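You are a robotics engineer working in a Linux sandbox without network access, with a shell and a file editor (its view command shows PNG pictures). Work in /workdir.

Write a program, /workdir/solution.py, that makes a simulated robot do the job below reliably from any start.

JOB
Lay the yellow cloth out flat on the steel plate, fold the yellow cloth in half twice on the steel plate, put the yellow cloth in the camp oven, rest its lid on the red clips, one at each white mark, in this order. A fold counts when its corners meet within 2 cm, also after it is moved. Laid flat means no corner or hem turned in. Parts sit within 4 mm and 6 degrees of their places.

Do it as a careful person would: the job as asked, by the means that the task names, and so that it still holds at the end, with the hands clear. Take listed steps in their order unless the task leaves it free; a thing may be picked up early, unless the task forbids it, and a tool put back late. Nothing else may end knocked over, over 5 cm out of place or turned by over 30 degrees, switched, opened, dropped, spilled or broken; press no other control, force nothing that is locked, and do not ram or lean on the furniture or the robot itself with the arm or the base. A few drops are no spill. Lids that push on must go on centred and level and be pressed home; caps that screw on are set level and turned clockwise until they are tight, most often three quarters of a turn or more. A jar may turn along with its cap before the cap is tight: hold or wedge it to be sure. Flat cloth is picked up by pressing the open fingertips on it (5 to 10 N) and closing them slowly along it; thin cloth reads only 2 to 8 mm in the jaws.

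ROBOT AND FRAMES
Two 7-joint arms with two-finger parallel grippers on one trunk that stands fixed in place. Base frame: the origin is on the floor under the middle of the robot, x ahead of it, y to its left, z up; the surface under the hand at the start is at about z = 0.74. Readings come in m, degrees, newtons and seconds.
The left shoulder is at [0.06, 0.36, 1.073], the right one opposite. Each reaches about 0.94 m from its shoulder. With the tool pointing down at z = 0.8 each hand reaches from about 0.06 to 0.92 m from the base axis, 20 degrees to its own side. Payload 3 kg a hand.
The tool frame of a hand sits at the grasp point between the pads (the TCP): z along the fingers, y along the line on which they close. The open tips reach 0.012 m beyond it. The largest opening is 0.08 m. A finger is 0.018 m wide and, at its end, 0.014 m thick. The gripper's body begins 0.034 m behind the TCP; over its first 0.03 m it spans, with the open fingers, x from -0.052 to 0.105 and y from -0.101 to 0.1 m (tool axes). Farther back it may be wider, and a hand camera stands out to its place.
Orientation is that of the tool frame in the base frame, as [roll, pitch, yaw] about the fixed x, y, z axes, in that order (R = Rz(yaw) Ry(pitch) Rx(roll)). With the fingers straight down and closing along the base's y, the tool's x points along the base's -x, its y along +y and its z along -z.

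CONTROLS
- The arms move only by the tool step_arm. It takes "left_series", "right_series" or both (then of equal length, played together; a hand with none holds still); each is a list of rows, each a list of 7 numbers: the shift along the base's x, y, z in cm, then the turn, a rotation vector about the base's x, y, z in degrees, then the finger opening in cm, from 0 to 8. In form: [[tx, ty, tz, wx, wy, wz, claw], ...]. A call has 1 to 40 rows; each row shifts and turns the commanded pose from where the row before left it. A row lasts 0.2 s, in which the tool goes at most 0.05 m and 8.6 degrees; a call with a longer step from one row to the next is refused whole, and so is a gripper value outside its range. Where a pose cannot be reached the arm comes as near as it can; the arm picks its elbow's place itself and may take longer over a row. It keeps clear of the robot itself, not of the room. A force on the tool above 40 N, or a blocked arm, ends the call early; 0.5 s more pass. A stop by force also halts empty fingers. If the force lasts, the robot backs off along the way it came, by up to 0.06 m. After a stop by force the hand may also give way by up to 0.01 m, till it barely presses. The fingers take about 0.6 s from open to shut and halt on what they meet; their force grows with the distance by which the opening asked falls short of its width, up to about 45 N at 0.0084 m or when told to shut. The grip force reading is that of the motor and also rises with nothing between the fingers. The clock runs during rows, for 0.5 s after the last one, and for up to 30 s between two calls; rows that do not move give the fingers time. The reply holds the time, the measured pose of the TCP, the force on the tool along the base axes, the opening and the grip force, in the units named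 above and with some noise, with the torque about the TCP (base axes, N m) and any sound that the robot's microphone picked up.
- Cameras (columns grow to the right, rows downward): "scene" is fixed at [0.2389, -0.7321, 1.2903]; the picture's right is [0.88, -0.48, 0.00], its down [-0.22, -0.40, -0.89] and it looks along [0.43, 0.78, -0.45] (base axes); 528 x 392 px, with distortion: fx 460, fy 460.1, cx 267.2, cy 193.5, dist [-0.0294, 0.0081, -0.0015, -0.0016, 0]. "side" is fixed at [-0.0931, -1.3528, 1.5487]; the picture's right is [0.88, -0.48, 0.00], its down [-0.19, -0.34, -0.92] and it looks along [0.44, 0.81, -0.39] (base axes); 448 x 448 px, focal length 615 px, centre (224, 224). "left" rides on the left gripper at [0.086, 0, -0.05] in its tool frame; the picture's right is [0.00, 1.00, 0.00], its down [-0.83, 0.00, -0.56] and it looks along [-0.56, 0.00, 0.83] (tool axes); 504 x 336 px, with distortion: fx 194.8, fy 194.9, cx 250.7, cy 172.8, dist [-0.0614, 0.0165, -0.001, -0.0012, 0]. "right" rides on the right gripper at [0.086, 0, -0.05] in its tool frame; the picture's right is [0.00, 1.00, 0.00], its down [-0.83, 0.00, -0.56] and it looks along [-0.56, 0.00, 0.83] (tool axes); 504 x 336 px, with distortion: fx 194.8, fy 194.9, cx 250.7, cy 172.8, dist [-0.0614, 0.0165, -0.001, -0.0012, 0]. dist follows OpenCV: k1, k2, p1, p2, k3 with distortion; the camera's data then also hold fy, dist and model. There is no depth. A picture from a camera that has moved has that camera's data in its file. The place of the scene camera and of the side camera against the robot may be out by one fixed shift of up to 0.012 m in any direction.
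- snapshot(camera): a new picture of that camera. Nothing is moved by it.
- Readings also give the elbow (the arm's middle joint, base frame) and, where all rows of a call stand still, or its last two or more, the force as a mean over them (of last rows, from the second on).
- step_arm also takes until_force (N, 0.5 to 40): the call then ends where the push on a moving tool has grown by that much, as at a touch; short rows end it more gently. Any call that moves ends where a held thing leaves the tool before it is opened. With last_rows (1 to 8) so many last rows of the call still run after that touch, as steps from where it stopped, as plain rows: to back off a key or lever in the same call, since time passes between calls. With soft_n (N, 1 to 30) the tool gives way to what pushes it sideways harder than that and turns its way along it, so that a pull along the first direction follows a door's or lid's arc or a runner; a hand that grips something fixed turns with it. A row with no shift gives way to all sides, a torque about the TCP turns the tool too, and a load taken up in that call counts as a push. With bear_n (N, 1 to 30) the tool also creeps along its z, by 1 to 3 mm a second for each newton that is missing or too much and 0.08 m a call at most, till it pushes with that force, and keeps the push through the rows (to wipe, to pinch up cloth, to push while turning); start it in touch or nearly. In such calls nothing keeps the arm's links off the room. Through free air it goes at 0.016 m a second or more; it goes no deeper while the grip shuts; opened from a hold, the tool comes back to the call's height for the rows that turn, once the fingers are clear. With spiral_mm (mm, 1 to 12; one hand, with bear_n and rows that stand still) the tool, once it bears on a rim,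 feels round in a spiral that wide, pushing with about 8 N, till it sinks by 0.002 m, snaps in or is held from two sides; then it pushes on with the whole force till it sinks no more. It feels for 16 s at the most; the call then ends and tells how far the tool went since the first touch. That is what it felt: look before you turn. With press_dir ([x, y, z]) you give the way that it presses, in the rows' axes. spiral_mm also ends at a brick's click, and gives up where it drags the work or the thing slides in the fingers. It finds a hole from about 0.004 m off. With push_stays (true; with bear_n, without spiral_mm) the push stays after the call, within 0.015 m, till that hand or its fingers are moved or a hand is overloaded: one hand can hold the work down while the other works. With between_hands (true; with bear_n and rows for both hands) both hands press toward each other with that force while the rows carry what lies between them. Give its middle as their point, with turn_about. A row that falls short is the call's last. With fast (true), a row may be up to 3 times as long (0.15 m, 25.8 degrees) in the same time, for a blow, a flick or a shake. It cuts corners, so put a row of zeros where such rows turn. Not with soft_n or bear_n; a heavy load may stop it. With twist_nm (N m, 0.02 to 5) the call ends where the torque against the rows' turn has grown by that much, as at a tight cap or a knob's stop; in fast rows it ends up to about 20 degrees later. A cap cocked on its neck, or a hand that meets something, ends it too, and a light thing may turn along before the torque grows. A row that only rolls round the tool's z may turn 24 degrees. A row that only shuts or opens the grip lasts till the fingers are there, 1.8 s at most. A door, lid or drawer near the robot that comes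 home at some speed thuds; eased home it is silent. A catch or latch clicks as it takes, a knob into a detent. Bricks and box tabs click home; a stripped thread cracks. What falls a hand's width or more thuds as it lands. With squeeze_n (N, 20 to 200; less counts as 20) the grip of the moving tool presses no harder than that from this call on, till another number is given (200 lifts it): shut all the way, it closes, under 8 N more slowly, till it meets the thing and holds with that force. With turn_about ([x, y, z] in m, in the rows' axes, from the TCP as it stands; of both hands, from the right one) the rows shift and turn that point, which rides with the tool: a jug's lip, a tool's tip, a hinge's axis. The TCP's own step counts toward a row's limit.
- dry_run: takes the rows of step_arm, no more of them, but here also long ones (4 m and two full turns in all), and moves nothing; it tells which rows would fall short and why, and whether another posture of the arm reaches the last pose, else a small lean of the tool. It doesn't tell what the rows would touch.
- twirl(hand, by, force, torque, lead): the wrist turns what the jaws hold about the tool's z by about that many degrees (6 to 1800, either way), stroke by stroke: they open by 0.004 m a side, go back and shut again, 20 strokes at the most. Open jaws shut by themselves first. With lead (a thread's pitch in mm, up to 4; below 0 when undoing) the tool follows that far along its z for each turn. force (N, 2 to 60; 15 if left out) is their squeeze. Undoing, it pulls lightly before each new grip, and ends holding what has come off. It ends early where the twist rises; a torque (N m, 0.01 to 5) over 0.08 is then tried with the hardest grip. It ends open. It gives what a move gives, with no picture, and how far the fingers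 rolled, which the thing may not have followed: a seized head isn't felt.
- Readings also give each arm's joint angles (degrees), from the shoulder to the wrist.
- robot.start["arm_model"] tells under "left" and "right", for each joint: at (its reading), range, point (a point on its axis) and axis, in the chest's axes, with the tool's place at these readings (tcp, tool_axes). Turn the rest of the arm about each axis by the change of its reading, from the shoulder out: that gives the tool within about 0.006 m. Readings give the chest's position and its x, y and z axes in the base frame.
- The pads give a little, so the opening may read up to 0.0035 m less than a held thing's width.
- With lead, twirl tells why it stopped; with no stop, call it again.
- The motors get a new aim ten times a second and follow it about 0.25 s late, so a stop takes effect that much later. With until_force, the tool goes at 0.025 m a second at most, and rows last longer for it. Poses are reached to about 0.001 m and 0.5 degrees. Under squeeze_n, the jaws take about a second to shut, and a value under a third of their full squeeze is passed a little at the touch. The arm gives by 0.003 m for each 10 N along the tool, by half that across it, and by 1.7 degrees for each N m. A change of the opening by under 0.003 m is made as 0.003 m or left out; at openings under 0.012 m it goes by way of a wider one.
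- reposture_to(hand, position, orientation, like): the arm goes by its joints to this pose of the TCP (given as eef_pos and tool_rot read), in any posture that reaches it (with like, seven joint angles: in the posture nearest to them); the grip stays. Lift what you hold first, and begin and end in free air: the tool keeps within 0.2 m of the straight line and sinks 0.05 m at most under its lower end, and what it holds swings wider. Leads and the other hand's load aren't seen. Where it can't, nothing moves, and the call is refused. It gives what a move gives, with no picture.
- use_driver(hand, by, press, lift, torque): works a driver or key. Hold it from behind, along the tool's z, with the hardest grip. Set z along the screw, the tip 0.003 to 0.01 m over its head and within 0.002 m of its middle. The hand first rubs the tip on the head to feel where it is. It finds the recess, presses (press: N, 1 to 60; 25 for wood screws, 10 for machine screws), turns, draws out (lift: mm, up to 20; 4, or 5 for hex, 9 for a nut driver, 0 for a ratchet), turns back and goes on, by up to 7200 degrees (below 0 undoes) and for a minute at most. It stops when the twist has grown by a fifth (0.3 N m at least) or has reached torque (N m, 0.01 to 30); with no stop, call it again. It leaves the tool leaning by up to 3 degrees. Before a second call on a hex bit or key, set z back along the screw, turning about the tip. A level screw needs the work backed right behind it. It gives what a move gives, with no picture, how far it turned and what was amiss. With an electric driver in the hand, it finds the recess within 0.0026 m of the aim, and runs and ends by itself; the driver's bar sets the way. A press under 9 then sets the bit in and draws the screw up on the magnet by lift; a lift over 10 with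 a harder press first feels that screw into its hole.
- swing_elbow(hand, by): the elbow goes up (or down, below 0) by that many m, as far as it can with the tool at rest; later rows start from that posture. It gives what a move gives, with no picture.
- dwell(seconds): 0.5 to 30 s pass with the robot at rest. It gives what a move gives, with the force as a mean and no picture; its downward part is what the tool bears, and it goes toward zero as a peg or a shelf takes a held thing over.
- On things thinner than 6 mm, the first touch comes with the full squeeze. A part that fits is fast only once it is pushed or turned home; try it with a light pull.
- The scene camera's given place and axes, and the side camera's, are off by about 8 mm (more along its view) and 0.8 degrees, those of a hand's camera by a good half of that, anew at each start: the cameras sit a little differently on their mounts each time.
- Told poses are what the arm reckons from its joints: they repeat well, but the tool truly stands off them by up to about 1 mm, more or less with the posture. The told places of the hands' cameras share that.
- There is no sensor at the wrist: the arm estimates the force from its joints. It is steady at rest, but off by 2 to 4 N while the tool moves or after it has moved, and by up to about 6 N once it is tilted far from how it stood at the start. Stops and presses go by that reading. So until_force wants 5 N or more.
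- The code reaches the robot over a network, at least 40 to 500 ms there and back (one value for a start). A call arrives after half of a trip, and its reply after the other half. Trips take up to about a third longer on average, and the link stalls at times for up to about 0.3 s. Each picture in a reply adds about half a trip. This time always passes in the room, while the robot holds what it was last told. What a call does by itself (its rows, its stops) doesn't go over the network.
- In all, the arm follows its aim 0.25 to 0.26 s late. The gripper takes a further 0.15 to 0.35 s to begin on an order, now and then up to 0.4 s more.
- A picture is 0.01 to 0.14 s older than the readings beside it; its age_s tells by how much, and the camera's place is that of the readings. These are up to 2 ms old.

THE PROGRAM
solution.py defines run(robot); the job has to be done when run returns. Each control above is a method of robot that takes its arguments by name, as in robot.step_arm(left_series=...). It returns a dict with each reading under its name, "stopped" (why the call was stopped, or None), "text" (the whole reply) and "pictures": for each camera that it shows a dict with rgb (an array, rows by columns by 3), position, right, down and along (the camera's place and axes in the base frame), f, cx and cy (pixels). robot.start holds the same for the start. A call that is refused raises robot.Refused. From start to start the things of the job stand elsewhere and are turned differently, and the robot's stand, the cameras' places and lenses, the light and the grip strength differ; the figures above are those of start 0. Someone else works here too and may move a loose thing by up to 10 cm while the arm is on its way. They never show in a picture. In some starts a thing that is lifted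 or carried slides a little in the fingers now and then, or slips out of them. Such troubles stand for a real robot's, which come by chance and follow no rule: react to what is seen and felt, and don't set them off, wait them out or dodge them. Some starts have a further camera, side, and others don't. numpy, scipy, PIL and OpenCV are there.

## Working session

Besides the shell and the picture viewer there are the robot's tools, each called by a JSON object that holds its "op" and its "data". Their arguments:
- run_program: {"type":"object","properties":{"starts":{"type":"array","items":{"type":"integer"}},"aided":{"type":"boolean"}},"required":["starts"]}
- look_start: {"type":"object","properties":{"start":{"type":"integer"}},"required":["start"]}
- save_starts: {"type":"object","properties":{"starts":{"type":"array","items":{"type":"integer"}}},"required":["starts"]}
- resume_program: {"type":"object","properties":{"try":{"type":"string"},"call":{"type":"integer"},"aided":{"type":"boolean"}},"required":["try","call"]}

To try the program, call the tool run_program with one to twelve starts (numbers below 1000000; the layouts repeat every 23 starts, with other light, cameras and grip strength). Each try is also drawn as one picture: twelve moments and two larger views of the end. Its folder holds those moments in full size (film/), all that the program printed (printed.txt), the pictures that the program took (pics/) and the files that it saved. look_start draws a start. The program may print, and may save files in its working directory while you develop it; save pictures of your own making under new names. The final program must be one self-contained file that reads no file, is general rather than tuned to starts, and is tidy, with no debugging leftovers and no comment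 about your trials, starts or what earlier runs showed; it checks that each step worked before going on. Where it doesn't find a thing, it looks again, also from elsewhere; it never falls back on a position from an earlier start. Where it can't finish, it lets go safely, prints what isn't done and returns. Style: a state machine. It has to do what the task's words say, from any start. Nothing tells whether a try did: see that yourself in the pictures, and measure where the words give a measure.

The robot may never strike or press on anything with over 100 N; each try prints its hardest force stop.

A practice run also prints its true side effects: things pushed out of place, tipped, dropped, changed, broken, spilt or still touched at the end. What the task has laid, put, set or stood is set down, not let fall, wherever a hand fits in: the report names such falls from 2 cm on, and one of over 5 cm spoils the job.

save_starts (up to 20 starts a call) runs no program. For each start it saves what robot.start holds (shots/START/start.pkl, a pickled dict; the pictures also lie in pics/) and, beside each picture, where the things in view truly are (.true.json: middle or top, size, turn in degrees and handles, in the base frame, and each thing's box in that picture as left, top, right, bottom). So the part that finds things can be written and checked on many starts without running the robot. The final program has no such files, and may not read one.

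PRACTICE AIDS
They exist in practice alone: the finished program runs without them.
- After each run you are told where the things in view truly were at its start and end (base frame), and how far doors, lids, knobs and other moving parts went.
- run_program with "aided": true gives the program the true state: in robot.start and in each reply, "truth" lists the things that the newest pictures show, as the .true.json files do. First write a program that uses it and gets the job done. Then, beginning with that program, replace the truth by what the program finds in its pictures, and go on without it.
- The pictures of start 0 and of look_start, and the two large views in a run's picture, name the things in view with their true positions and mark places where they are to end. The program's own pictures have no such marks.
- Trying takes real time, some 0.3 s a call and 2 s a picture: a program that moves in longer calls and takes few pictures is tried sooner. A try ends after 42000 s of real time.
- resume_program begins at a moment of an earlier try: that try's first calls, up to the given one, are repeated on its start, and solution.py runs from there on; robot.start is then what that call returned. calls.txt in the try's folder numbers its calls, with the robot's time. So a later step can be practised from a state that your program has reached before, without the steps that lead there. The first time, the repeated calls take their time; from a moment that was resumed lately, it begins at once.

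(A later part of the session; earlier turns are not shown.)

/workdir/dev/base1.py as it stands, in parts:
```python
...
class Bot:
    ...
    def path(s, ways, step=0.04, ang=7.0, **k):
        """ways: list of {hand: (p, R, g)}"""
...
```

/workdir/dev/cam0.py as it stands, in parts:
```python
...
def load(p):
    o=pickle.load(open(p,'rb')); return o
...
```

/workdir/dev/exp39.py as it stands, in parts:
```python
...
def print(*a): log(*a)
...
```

View /tmp/c.png

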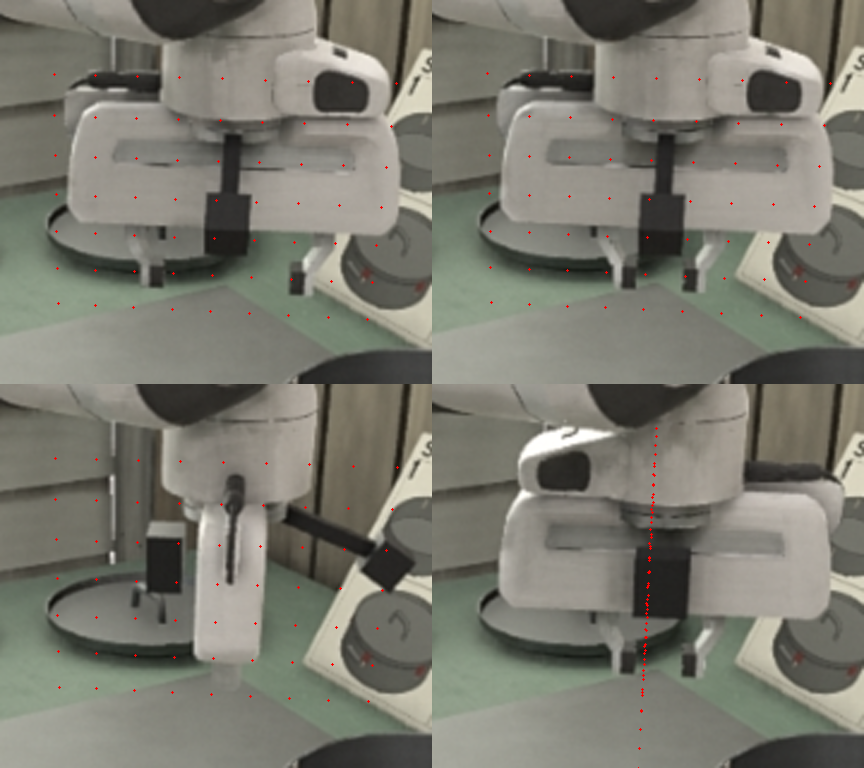

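```bash
cd /workdir/dev; cat > moved.py <<'E'
import pickle,glob,sys,numpy as np,os,re
for d in sorted(glob.glob('/workdir/runs/*_start*')):
    n=int(os.path.basename(d)[:3])
    fs=sorted(glob.glob(d+'/v*.pkl'))
    if len(fs)<25: continue
    last={}; out=[]; first=None
    for f in fs:
        try: o=pickle.load(open(f,'rb'))
        except Exception: continue
        tag=o.get('tag')
        for t in o['truth']:
            if t['name'] in('clip board','camp oven','camp oven lid'):
                p=np.array(t['centre']); l=last.get(t['name'])
                if l is not None and np.linalg.norm(p-l[0])>0.012 and not(t['name']=='camp oven' and tag=='draw_oven') and not(t['name']=='camp oven lid' and tag in('rest_lid','check_lid','rescue_lid') ):
                    out.append('%s@%s/%s %s'%(t['name'][-5:],tag,l[1],np.round(1000*(p-l[0])).astype(int).tolist()))
                last[t['name']]=(p,tag)
        B=[t for t in o['truth'] if t['name']=='clip board']
        if B and tag not in('set_clip','check_clips','fetch_lid','rest_lid','check_lid','rescue_lid'):
            for t in o['truth']:
                if t['name']=='rim clip' and t['centre'][2]<0.765 and abs(t['centre'][2]-0.76)>0.002 and 'clip' not in ' '.join(out): out.append('clip@%s %s %s'%(tag,t['centre'],t['tilt']))
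    if out: print(os.path.basename(d),*out[:5],sep=' | ')
E
python3 moved.py | cut -c1-260
```

```text
054_start100 |  oven@oven/oven [-29, -3, 0] | n lid@lid1/lid0 [-73, -115, 0] | n lid@held/hover [-154, -251, 6]
054_start102 |  oven@oven/oven [-21, -5, 0] | n lid@lid1/lid0 [-96, -132, 0] | n lid@held/hover [-151, -219, 14]
054_start103 |  oven@oven/oven [-21, -3, 0] | n lid@lid1/lid0 [-88, -127, 0] | n lid@held/hover [-157, -233, 13]
054_start106 |  oven@oven/oven [-20, -6, 0] | n lid@lid1/lid0 [-102, -139, 0] | n lid@held/hover [-152, -216, 12]
054_start107 |  oven@oven/oven [-30, -10, 0] | n lid@lid1/lid0 [-86, -122, 0] | n lid@held/hover [-156, -227, 13]
055_start101 |  oven@oven/oven [-14, -7, 0] | n lid@lid1/lid0 [-117, -148, 0]
055_start104 | n lid@lid1/lid0 [-107, -148, 0] | n lid@held/hover [-153, -215, 13] | n lid@lid2/held [0, 1, -13] | n lid@held/hover [136, -357, 102] | n lid@lid3/held [1, -1, -13]
055_start105 |  oven@oven/oven [-12, -7, 0] | n lid@lid1/lid0 [-111, -153, 0] | n lid@held/hover [-157, -216, 12] | n lid@lid2/held [1, 0, -12] | n lid@held/hover [123, -363, 102]
055_start110 |  oven@oven/oven [-15, -1, 0] | n lid@lid1/lid0 [-102, -140, 0] | n lid@held/hover [-156, -216, 13] | n lid@lid2/held [0, 0, -13]
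055_start111 |  oven@oven/oven [-38, -14, 0] | n lid@lid1/lid0 [-80, -119, 0] | n lid@held/hover [-154, -241, 13] | n lid@lid2/held [0, -1, -13] | n lid@held/hover [128, -310, 101]
068_start10 | n lid@fetch_lid/fetch_lid [-95, -154, 0]
068_start3 | clip@take_clip [0.849, -0.383, 0.746] 90
068_start5 | clip@take_clip [0.607, -0.237, 0.758] 90
134_start200 | n lid@fetch_lid/fetch_lid [-113, -190, 0]
134_start201 | n lid@fetch_lid/fetch_lid [-134, -216, 0]
134_start202 | n lid@fetch_lid/fetch_lid [79, 48, 0]
134_start203 |  oven@inspect/check_corners [-7, -99, 0] | n lid@fetch_lid/fetch_lid [-88, -166, 0]
134_start204 | n lid@fetch_lid/fetch_lid [-95, -145, 0]
134_start207 | n lid@fetch_lid/fetch_lid [-125, -180, 0]
134_start208 | n lid@fetch_lid/fetch_lid [-123, -195, 0]
134_start209 | n lid@fetch_lid/fetch_lid [-127, -199, 0]
134_start210 | clip@take_clip [0.597, -0.232, 0.758] 0 |  oven@check_clips/take_clip [-5, -20, 0]
134_start211 | n lid@fetch_lid/fetch_lid [95, 8, 0]
```

```bash
cd /workdir/dev; cp -r src src_old5; cat ed.py; sed -n 1,110p src/40_cloth.py
```

```text
def sub(f,a,b,n=1):
    s=open(f).read(); assert s.count(a)>=1,(f,a); open(f,'w').write(s.replace(a,b) if n==0 else s.replace(a,b,n))
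def between(f,a,b,new):
    s=open(f).read(); i=s.index(a); j=s.index(b,i) if b else len(s); open(f,'w').write(s[:i]+new+s[j:])
B='src/10_base.py'; C='src/40_cloth.py'; O='src/50_oven.py'; A='src/60_arms.py'; L='src/70_laundry.py'; F='src/75_fitter.py'; J='src/80_job.py'
# ---------------------------------------------------------------- the cloth

CLOTH = 0.273                   # side of the square cloth
CHECK = CLOTH / 10              # period of its gingham
GRIP_DEPTH = 0.026              # how far inside a hem the TCP is set down for a pinch
BLUR = 0.003                    # how far the outline seen lies outside the true one
CLOSEST = 0.086                 # least spacing of the two hands


@dataclass
class Hem:
    """A straight piece of hem that lies open; the cloth is on the left of the way from start to end."""
    start: np.ndarray
    end: np.ndarray
    shade: int                  # 1 where the outermost stripe is yellow, -1 where it is white
    leg_at_start: float = 0.0   # length of the hem that it meets in a corner, if any
    leg_at_end: float = 0.0

    @property
    def span(self):
        return length(self.end - self.start)

    @property
    def along(self):
        return (self.end - self.start) / self.span

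    @property
    def inward(self):
        return np.array([-self.along[1], self.along[0]])


@dataclass
class Grips:
    """Two pinch points on one hem, the left one first when the hem faces the robot."""
    points: list
    margins: np.ndarray         # from each to the end of what is seen of the hem
    corners: np.ndarray         # whether that end is a corner of the cloth
    worth: float                # their spacing, less what had to be given up in safe distance

    @property
    def yaw(self):
        return heading(self.points[0] - self.points[1]) - 90

    @property
    def spacing(self):
        return length(self.points[0] - self.points[1])

    @property
    def middle(self):
        return (self.points[0] + self.points[1]) / 2

    @property
    def whole(self):
        return self.spacing + self.margins.sum() > CLOTH - 0.012

    def moved(self, pivot, shift, turn):
        points = [pivot + shift + spin(UP, turn)[:2, :2] @ (point - pivot) for point in self.points]
        return Grips(points, self.margins, self.corners, self.worth)

    def overhang(self, spacing):
        """How far the middle of the whole hem lies to the left of the middle between the hands."""
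        hidden = CLOTH - spacing - self.margins.sum()
        return (self.margins[0] - self.margins[1] + hidden * (int(self.corners[1]) - int(self.corners[0]))) / 2


@dataclass
class Box:
    """The rectangle that the outline follows; sides and corners count from the far one, leftward."""
    centre: np.ndarray
    yaw: float
    size: np.ndarray            # along yaw and across it
    side_gaps: np.ndarray       # how far the outline strays from each side
    corner_gaps: np.ndarray     # how far it keeps from each corner

    def fits(self, long, short, play, corner_play):
        """Whether the outline is a rectangle with these sides."""
        return (np.abs(np.sort(self.size) - (short, long)).max() < 0.012
                and (self.side_gaps < play).all() and (self.corner_gaps < corner_play).all())

    def near_grips(self):
        """Pinch points along the near side of the cloth folded twice, whose right end is a corner."""
        middle, across = self.centre - (self.size[0] / 2 - GRIP_DEPTH - 0.004) * unit(self.yaw), CLOSEST / 2 * unit(self.yaw + 90)
        return Grips([middle + across, middle - across], np.full(2, 0.025), np.array([False, True]), 0.0)

    def diagonal(self, k):
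        """The way out over a corner."""
        return unit(self.yaw + 45 + 90 * k)

    def corner(self, k):
        signs = np.array([(1, 1), (-1, 1), (-1, -1), (1, -1)][k])
        return self.centre + (signs * self.size / 2) @ np.array([unit(self.yaw), unit(self.yaw + 90)])


class Cloth:
    """The cloth as one view shows it: its outline and the hems along that outline."""

    def __init__(self, view, centre, reach, plate, z=None):
        self.plan = Plan(view, centre, reach, (z or plate.z) + 0.001, 0.001)
        colours = cv2.GaussianBlur(self.plan.colours, (0, 0), 0.8)
        self.warm = np.nan_to_num(colours[..., WARM])
        not_red = colours[..., GREEN] > -0.3
        yellow = cv2.morphologyEx(np.uint8((self.warm > 0.78) & not_red), cv2.MORPH_OPEN, disc(1))
        on_table = plate.local(self.plan.xy)[..., 0] > plate.brink + 0.007
        mask = np.uint8((self.warm > 0.1) & not_red & on_table) & cv2.dilate(yellow, disc(25))
        mask = cv2.morphologyEx(cv2.morphologyEx(mask, cv2.MORPH_OPEN, disc(2)), cv2.MORPH_CLOSE, disc(10))
        labels, _ = ndimage.label(mask)
        counts = np.bincount(labels[yellow > 0], minlength=2)[1:]
        if counts.max() < 600:
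            raise Unseen('the cloth is not in sight')
        self.mask = ndimage.binary_fill_holes(labels == 1 + np.argmax(counts))
```

```bash
cd /workdir/dev; sed -n 110,236p src/40_cloth.py; cat lib.py | head -30
```

```text
        self.mask = ndimage.binary_fill_holes(labels == 1 + np.argmax(counts))
        blind = np.pad(np.isnan(colours[..., WARM]), 1, constant_values=True)
        self.whole = not (cv2.dilate(np.uint8(blind), disc(3))[1:-1, 1:-1] & self.mask).any()
        self.overhangs = plate.local(self.plan.xy[self.mask])[:, 0].min() < plate.brink + 0.009
        self.area = self.mask.sum() * self.plan.step ** 2
        self.centre = self.plan.xy[self.mask].mean(0)
        contour = max(cv2.findContours(np.uint8(self.mask), cv2.RETR_EXTERNAL, cv2.CHAIN_APPROX_NONE)[0], key=len)
        self.outline = self.plan.points(contour[::1 if cv2.contourArea(contour, oriented=True) > 0 else -1, 0])

    def box(self):
        (x, y), size, yaw = cv2.minAreaRect(np.float32(1000 * self.outline))
        size = np.array(size[::1 if abs(wrap(yaw, 180)) <= 45 else -1]) / 1000
        centre, yaw = np.array([x, y]) / 1000, wrap(yaw, 90)
        for _ in range(3):
            offsets, slopes, gaps = [], [], []
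            for k in range(4):
                out, along = ((self.outline - centre) @ unit(yaw + 90 * (k + j)) for j in (0, 1))
                side = (out > 0) & (np.abs(along) < size[1 - k % 2] / 2 - 0.022)
                if side.sum() < 10:
                    return Box(centre, yaw, size, np.ones(4), np.ones(4))
                out, along = out[side], along[side]
                offsets.append(np.percentile(out, 65))
                gaps.append(np.abs(out - offsets[-1]).max())
                slopes.append((np.polyfit(along, out, 1)[0], np.ptp(along) ** 2 / (np.std(out) + 0.001)))
            offsets, slopes = np.array(offsets), np.array(slopes)
            centre = centre + (offsets[:2] - offsets[2:]) / 2 @ np.array([unit(yaw), unit(yaw + 90)])
            size = offsets[:2] + offsets[2:]
            yaw -= np.degrees(np.average(slopes[:, 0], weights=slopes[:, 1]))
        box = Box(centre, yaw, size - 2 * BLUR, np.array(gaps), None)
        box.corner_gaps = np.array([0 if self.covers(box.corner(k)) else np.linalg.norm(self.outline - box.corner(k), axis=1).min()
                                    for k in range(4)])
        return box

    def _straight_stretches(self):
        """Evenly spaced points along each nearly straight stretch of the outline, and the way inward from it."""
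        smooth = np.float32(1000 * ndimage.gaussian_filter1d(self.outline, 2.5, axis=0, mode='wrap'))
        bends = sorted(np.argmin(np.abs(smooth - p).sum(1)) for p in cv2.approxPolyDP(smooth, 3.5, True))
        for first, last in zip(bends, bends[1:] + [bends[0] + len(smooth)]):
            points = np.take(self.outline, np.arange(first, last + 1), axis=0, mode='wrap')
            if length(points[-1] - points[0]) > 0.02:
                middle, along = fit_line(points)
                along *= np.sign(along @ (points[-1] - points[0]))
                inward = np.array([-along[1], along[0]])
                ticks = np.arange((points[0] - middle) @ along, (points[-1] - middle) @ along, 0.001)
                bow = np.polyfit((points - middle) @ along, (points - middle) @ inward, 2 if len(ticks) > 80 else 1)
                yield middle + ticks[:, None] * along + np.polyval(bow, ticks)[:, None] * inward, inward

    def hems(self, checks=2):
        """Hems, in order round the outline: behind them so many checks run parallel, beginning with a whole stripe."""
        depths = 0.004 + np.arange(27 * checks) * CHECK / 27
        pieces = []
        for line, inward in self._straight_stretches():
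            warm = self.plan.read(self.warm, line[:, None] + depths[:, None] * inward)
            waves = (warm * np.exp(-2j * np.pi * (depths / CHECK - 0.25))).reshape(-1, checks, 27).mean(2)
            waves = ndimage.uniform_filter1d(waves, 27, axis=0, mode='reflect')
            runs = []
            for shade, blur in ((1, 0.0026), (-1, 0.0013)):
                depth = blur - np.angle(shade * waves * np.exp(2j * np.pi * blur / CHECK)) * CHECK / (2 * np.pi)
                good = ((np.abs(depth - blur) < 0.0033) & (np.abs(waves) > 0.06)).all(1)
                for run, in ndimage.find_objects(ndimage.label(good)[0]):
                    if run.stop - run.start >= 18:
                        ends = line[[run.start, run.stop - 1]] + depth[run, 0].mean() * inward
                        runs.append((run.start, Hem(ends[0], ends[1], shade)))
            pieces += [hem for _, hem in sorted(runs, key=lambda run: run[0])]
        return join_hems(pieces)

    def covers(self, point):
        return self.plan.read(self.mask, np.array([point]))[0] > 0.5

    def single_grips(self):
        """Pinch points for one hand, each with the way inward: near corners first, then on hems, then on the bare outline."""
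        def worth(hem):
            leg = max(hem.leg_at_start, hem.leg_at_end)
            return hem.span + 0.2 * (leg > 0) + 0.5 * leg

        for hem in sorted(self.hems(1), key=worth, reverse=True):
            along = 0.04 if hem.leg_at_start else hem.span - 0.04 if hem.leg_at_end else hem.span / 2
            yield hem.start + along * hem.along + GRIP_DEPTH * hem.inward, hem.inward
        for point in self.outline[::len(self.outline) // 6]:
            inward = unit(heading(self.centre - point))
            yield point + GRIP_DEPTH * inward, inward

    def hem_grips(self):
        """For each hem, pleated or not, that is open far enough: where two hands can pinch one layer of it."""
        hems = self.hems()
        for k, first in enumerate(hems):
            last = None
            for hem in hems[k:] + hems[:k]:
                if last and not (hem.shade == last.shade and length(hem.start - last.end) < 0.07
                                 and abs(wrap(heading(hem.along) - heading(first.along))) < 30):
                    break
                last = hem
                span, legs = length(last.end - first.start), np.array([first.leg_at_start, last.leg_at_end])
                corners = (legs > 0.06) & ((legs == legs.max()) | (span > CLOTH - 0.02))
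                ends = ((first.start, first.along, first.inward), (last.end, -last.along, last.inward))
                wanted, least = np.array([(0.04, 0.033) if corner else
                                          (0.016, 0.012) if self.covers(end - 0.025 * along + 0.012 * inward) else
                                          (0.032, 0.025) for corner, (end, along, inward) in zip(corners, ends)]).T
                share = max(0.0, (CLOSEST + wanted.sum() - span) / (wanted - least).sum())
                if share <= 1:
                    margins = wanted + share * (least - wanted)
                    points = [end + m * along + GRIP_DEPTH * inward for m, (end, along, inward) in zip(margins, ends)]
                    yield Grips(points, margins, corners, span - wanted.sum())


def join_hems(hems):
    """Join pieces that are in line with each other, and mark the corners where two hems meet."""
    def meeting(a, b):
        return length(b.start - a.end), wrap(heading(b.along) - heading(a.along))

    k = 0
    while len(hems) > 1 and k < len(hems):
        a, b = hems[k - 1], hems[k]
        gap, turn = meeting(a, b)
        if gap < 0.035 and abs(turn) < 16 and a.shade == b.shade and abs((b.start - a.end) @ a.inward) < 0.007:
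            a.end = b.end
            del hems[k]
        else:
            k += 1
    for a, b in zip(hems, hems[1:] + hems[:1]):
        gap, turn = meeting(a, b)
        if gap < 0.045 and abs(turn - 90) < 18:
            a.end = b.start = crossing(a.start, a.along, b.start, b.along)
            a.leg_at_end, b.leg_at_start = b.span, a.span
    return [hem for hem in hems if hem.span > 0.025]


import glob, pickle, json, sys
exec(''.join(open(f).read() for f in sorted(glob.glob('/workdir/dev/src/*.py'))))
def LOGRIM(*a): pass
def oldview(path, mount=np.zeros(6)):
    o=pickle.load(open(path,'rb')); h,c=list(o['pictures'].items())[0]; s=o['state']
    v=View(c,np.array(s[h+'_eef_pos']),Rotation.from_euler('xyz',s[h+'_tool_rot'],degrees=True).as_matrix(),s[h+'_grip_width'],mount,np.array([0.1,0,4.5]))
    v.rgb=c['rgb']; v.truth=o.get('truth',[]); v.hand=h; v.tcp=np.array(s[h+'_eef_pos']); v.R=Rotation.from_euler('xyz',s[h+'_tool_rot'],degrees=True).as_matrix(); return v
def rgbplan(v,plan):
    px=v.project(at(plan.xy,plan.z)).astype('f4'); return cv2.remap(v.rgb[:,:,::-1],px,None,cv2.INTER_CUBIC)
def tile(ims,cols,path='/tmp/c.png'):
    h=max(i.shape[0] for i in ims); w=max(i.shape[1] for i in ims); out=[]
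    for i in ims:
        o=np.zeros((h,w,3),np.uint8); o[:i.shape[0],:i.shape[1]]=i; out.append(o)
    while len(out)%cols: out.append(out[0]*0)
    cv2.imwrite(path,np.vstack([np.hstack(out[i:i+cols]) for i in range(0,len(out),cols)]))

def draw_cloth(v,c,label=''):
    im=rgbplan(v,c.plan).copy(); P=lambda p:tuple(np.round((np.asarray(p)[:2]-c.plan.origin)/c.plan.step).astype(int).tolist())
    for p in c.outline[::2]: im[P(p)[1],P(p)[0]]=(255,255,0)
    H=c.hems(1 if 'heap' in label else 2)
    for h in H:
        cv2.line(im,P(h.start),P(h.end),(0,0,255) if h.shade>0 else (255,0,255),2)
        if h.leg_at_start: cv2.circle(im,P(h.start),5,(0,255,0),2)
    for t in getattr(v,'truth',[]):
        if t['name']=='yellow cloth':
            for p in t['own_corners']: cv2.circle(im,P(p),3,(255,0,0),-1)
    im=np.ascontiguousarray(im.transpose(1,0,2)[::-1,::-1])
    cv2.putText(im,'%s %.2f %s'%(label,c.area/CLOTH**2,'' if c.whole else 'cut'),(4,14),0,0.5,(0,255,255))
    cv2.putText(im,' '.join('%.0f'%(h.span*1000) for h in H),(4,32),0,0.5,(0,255,255))
    return im
```

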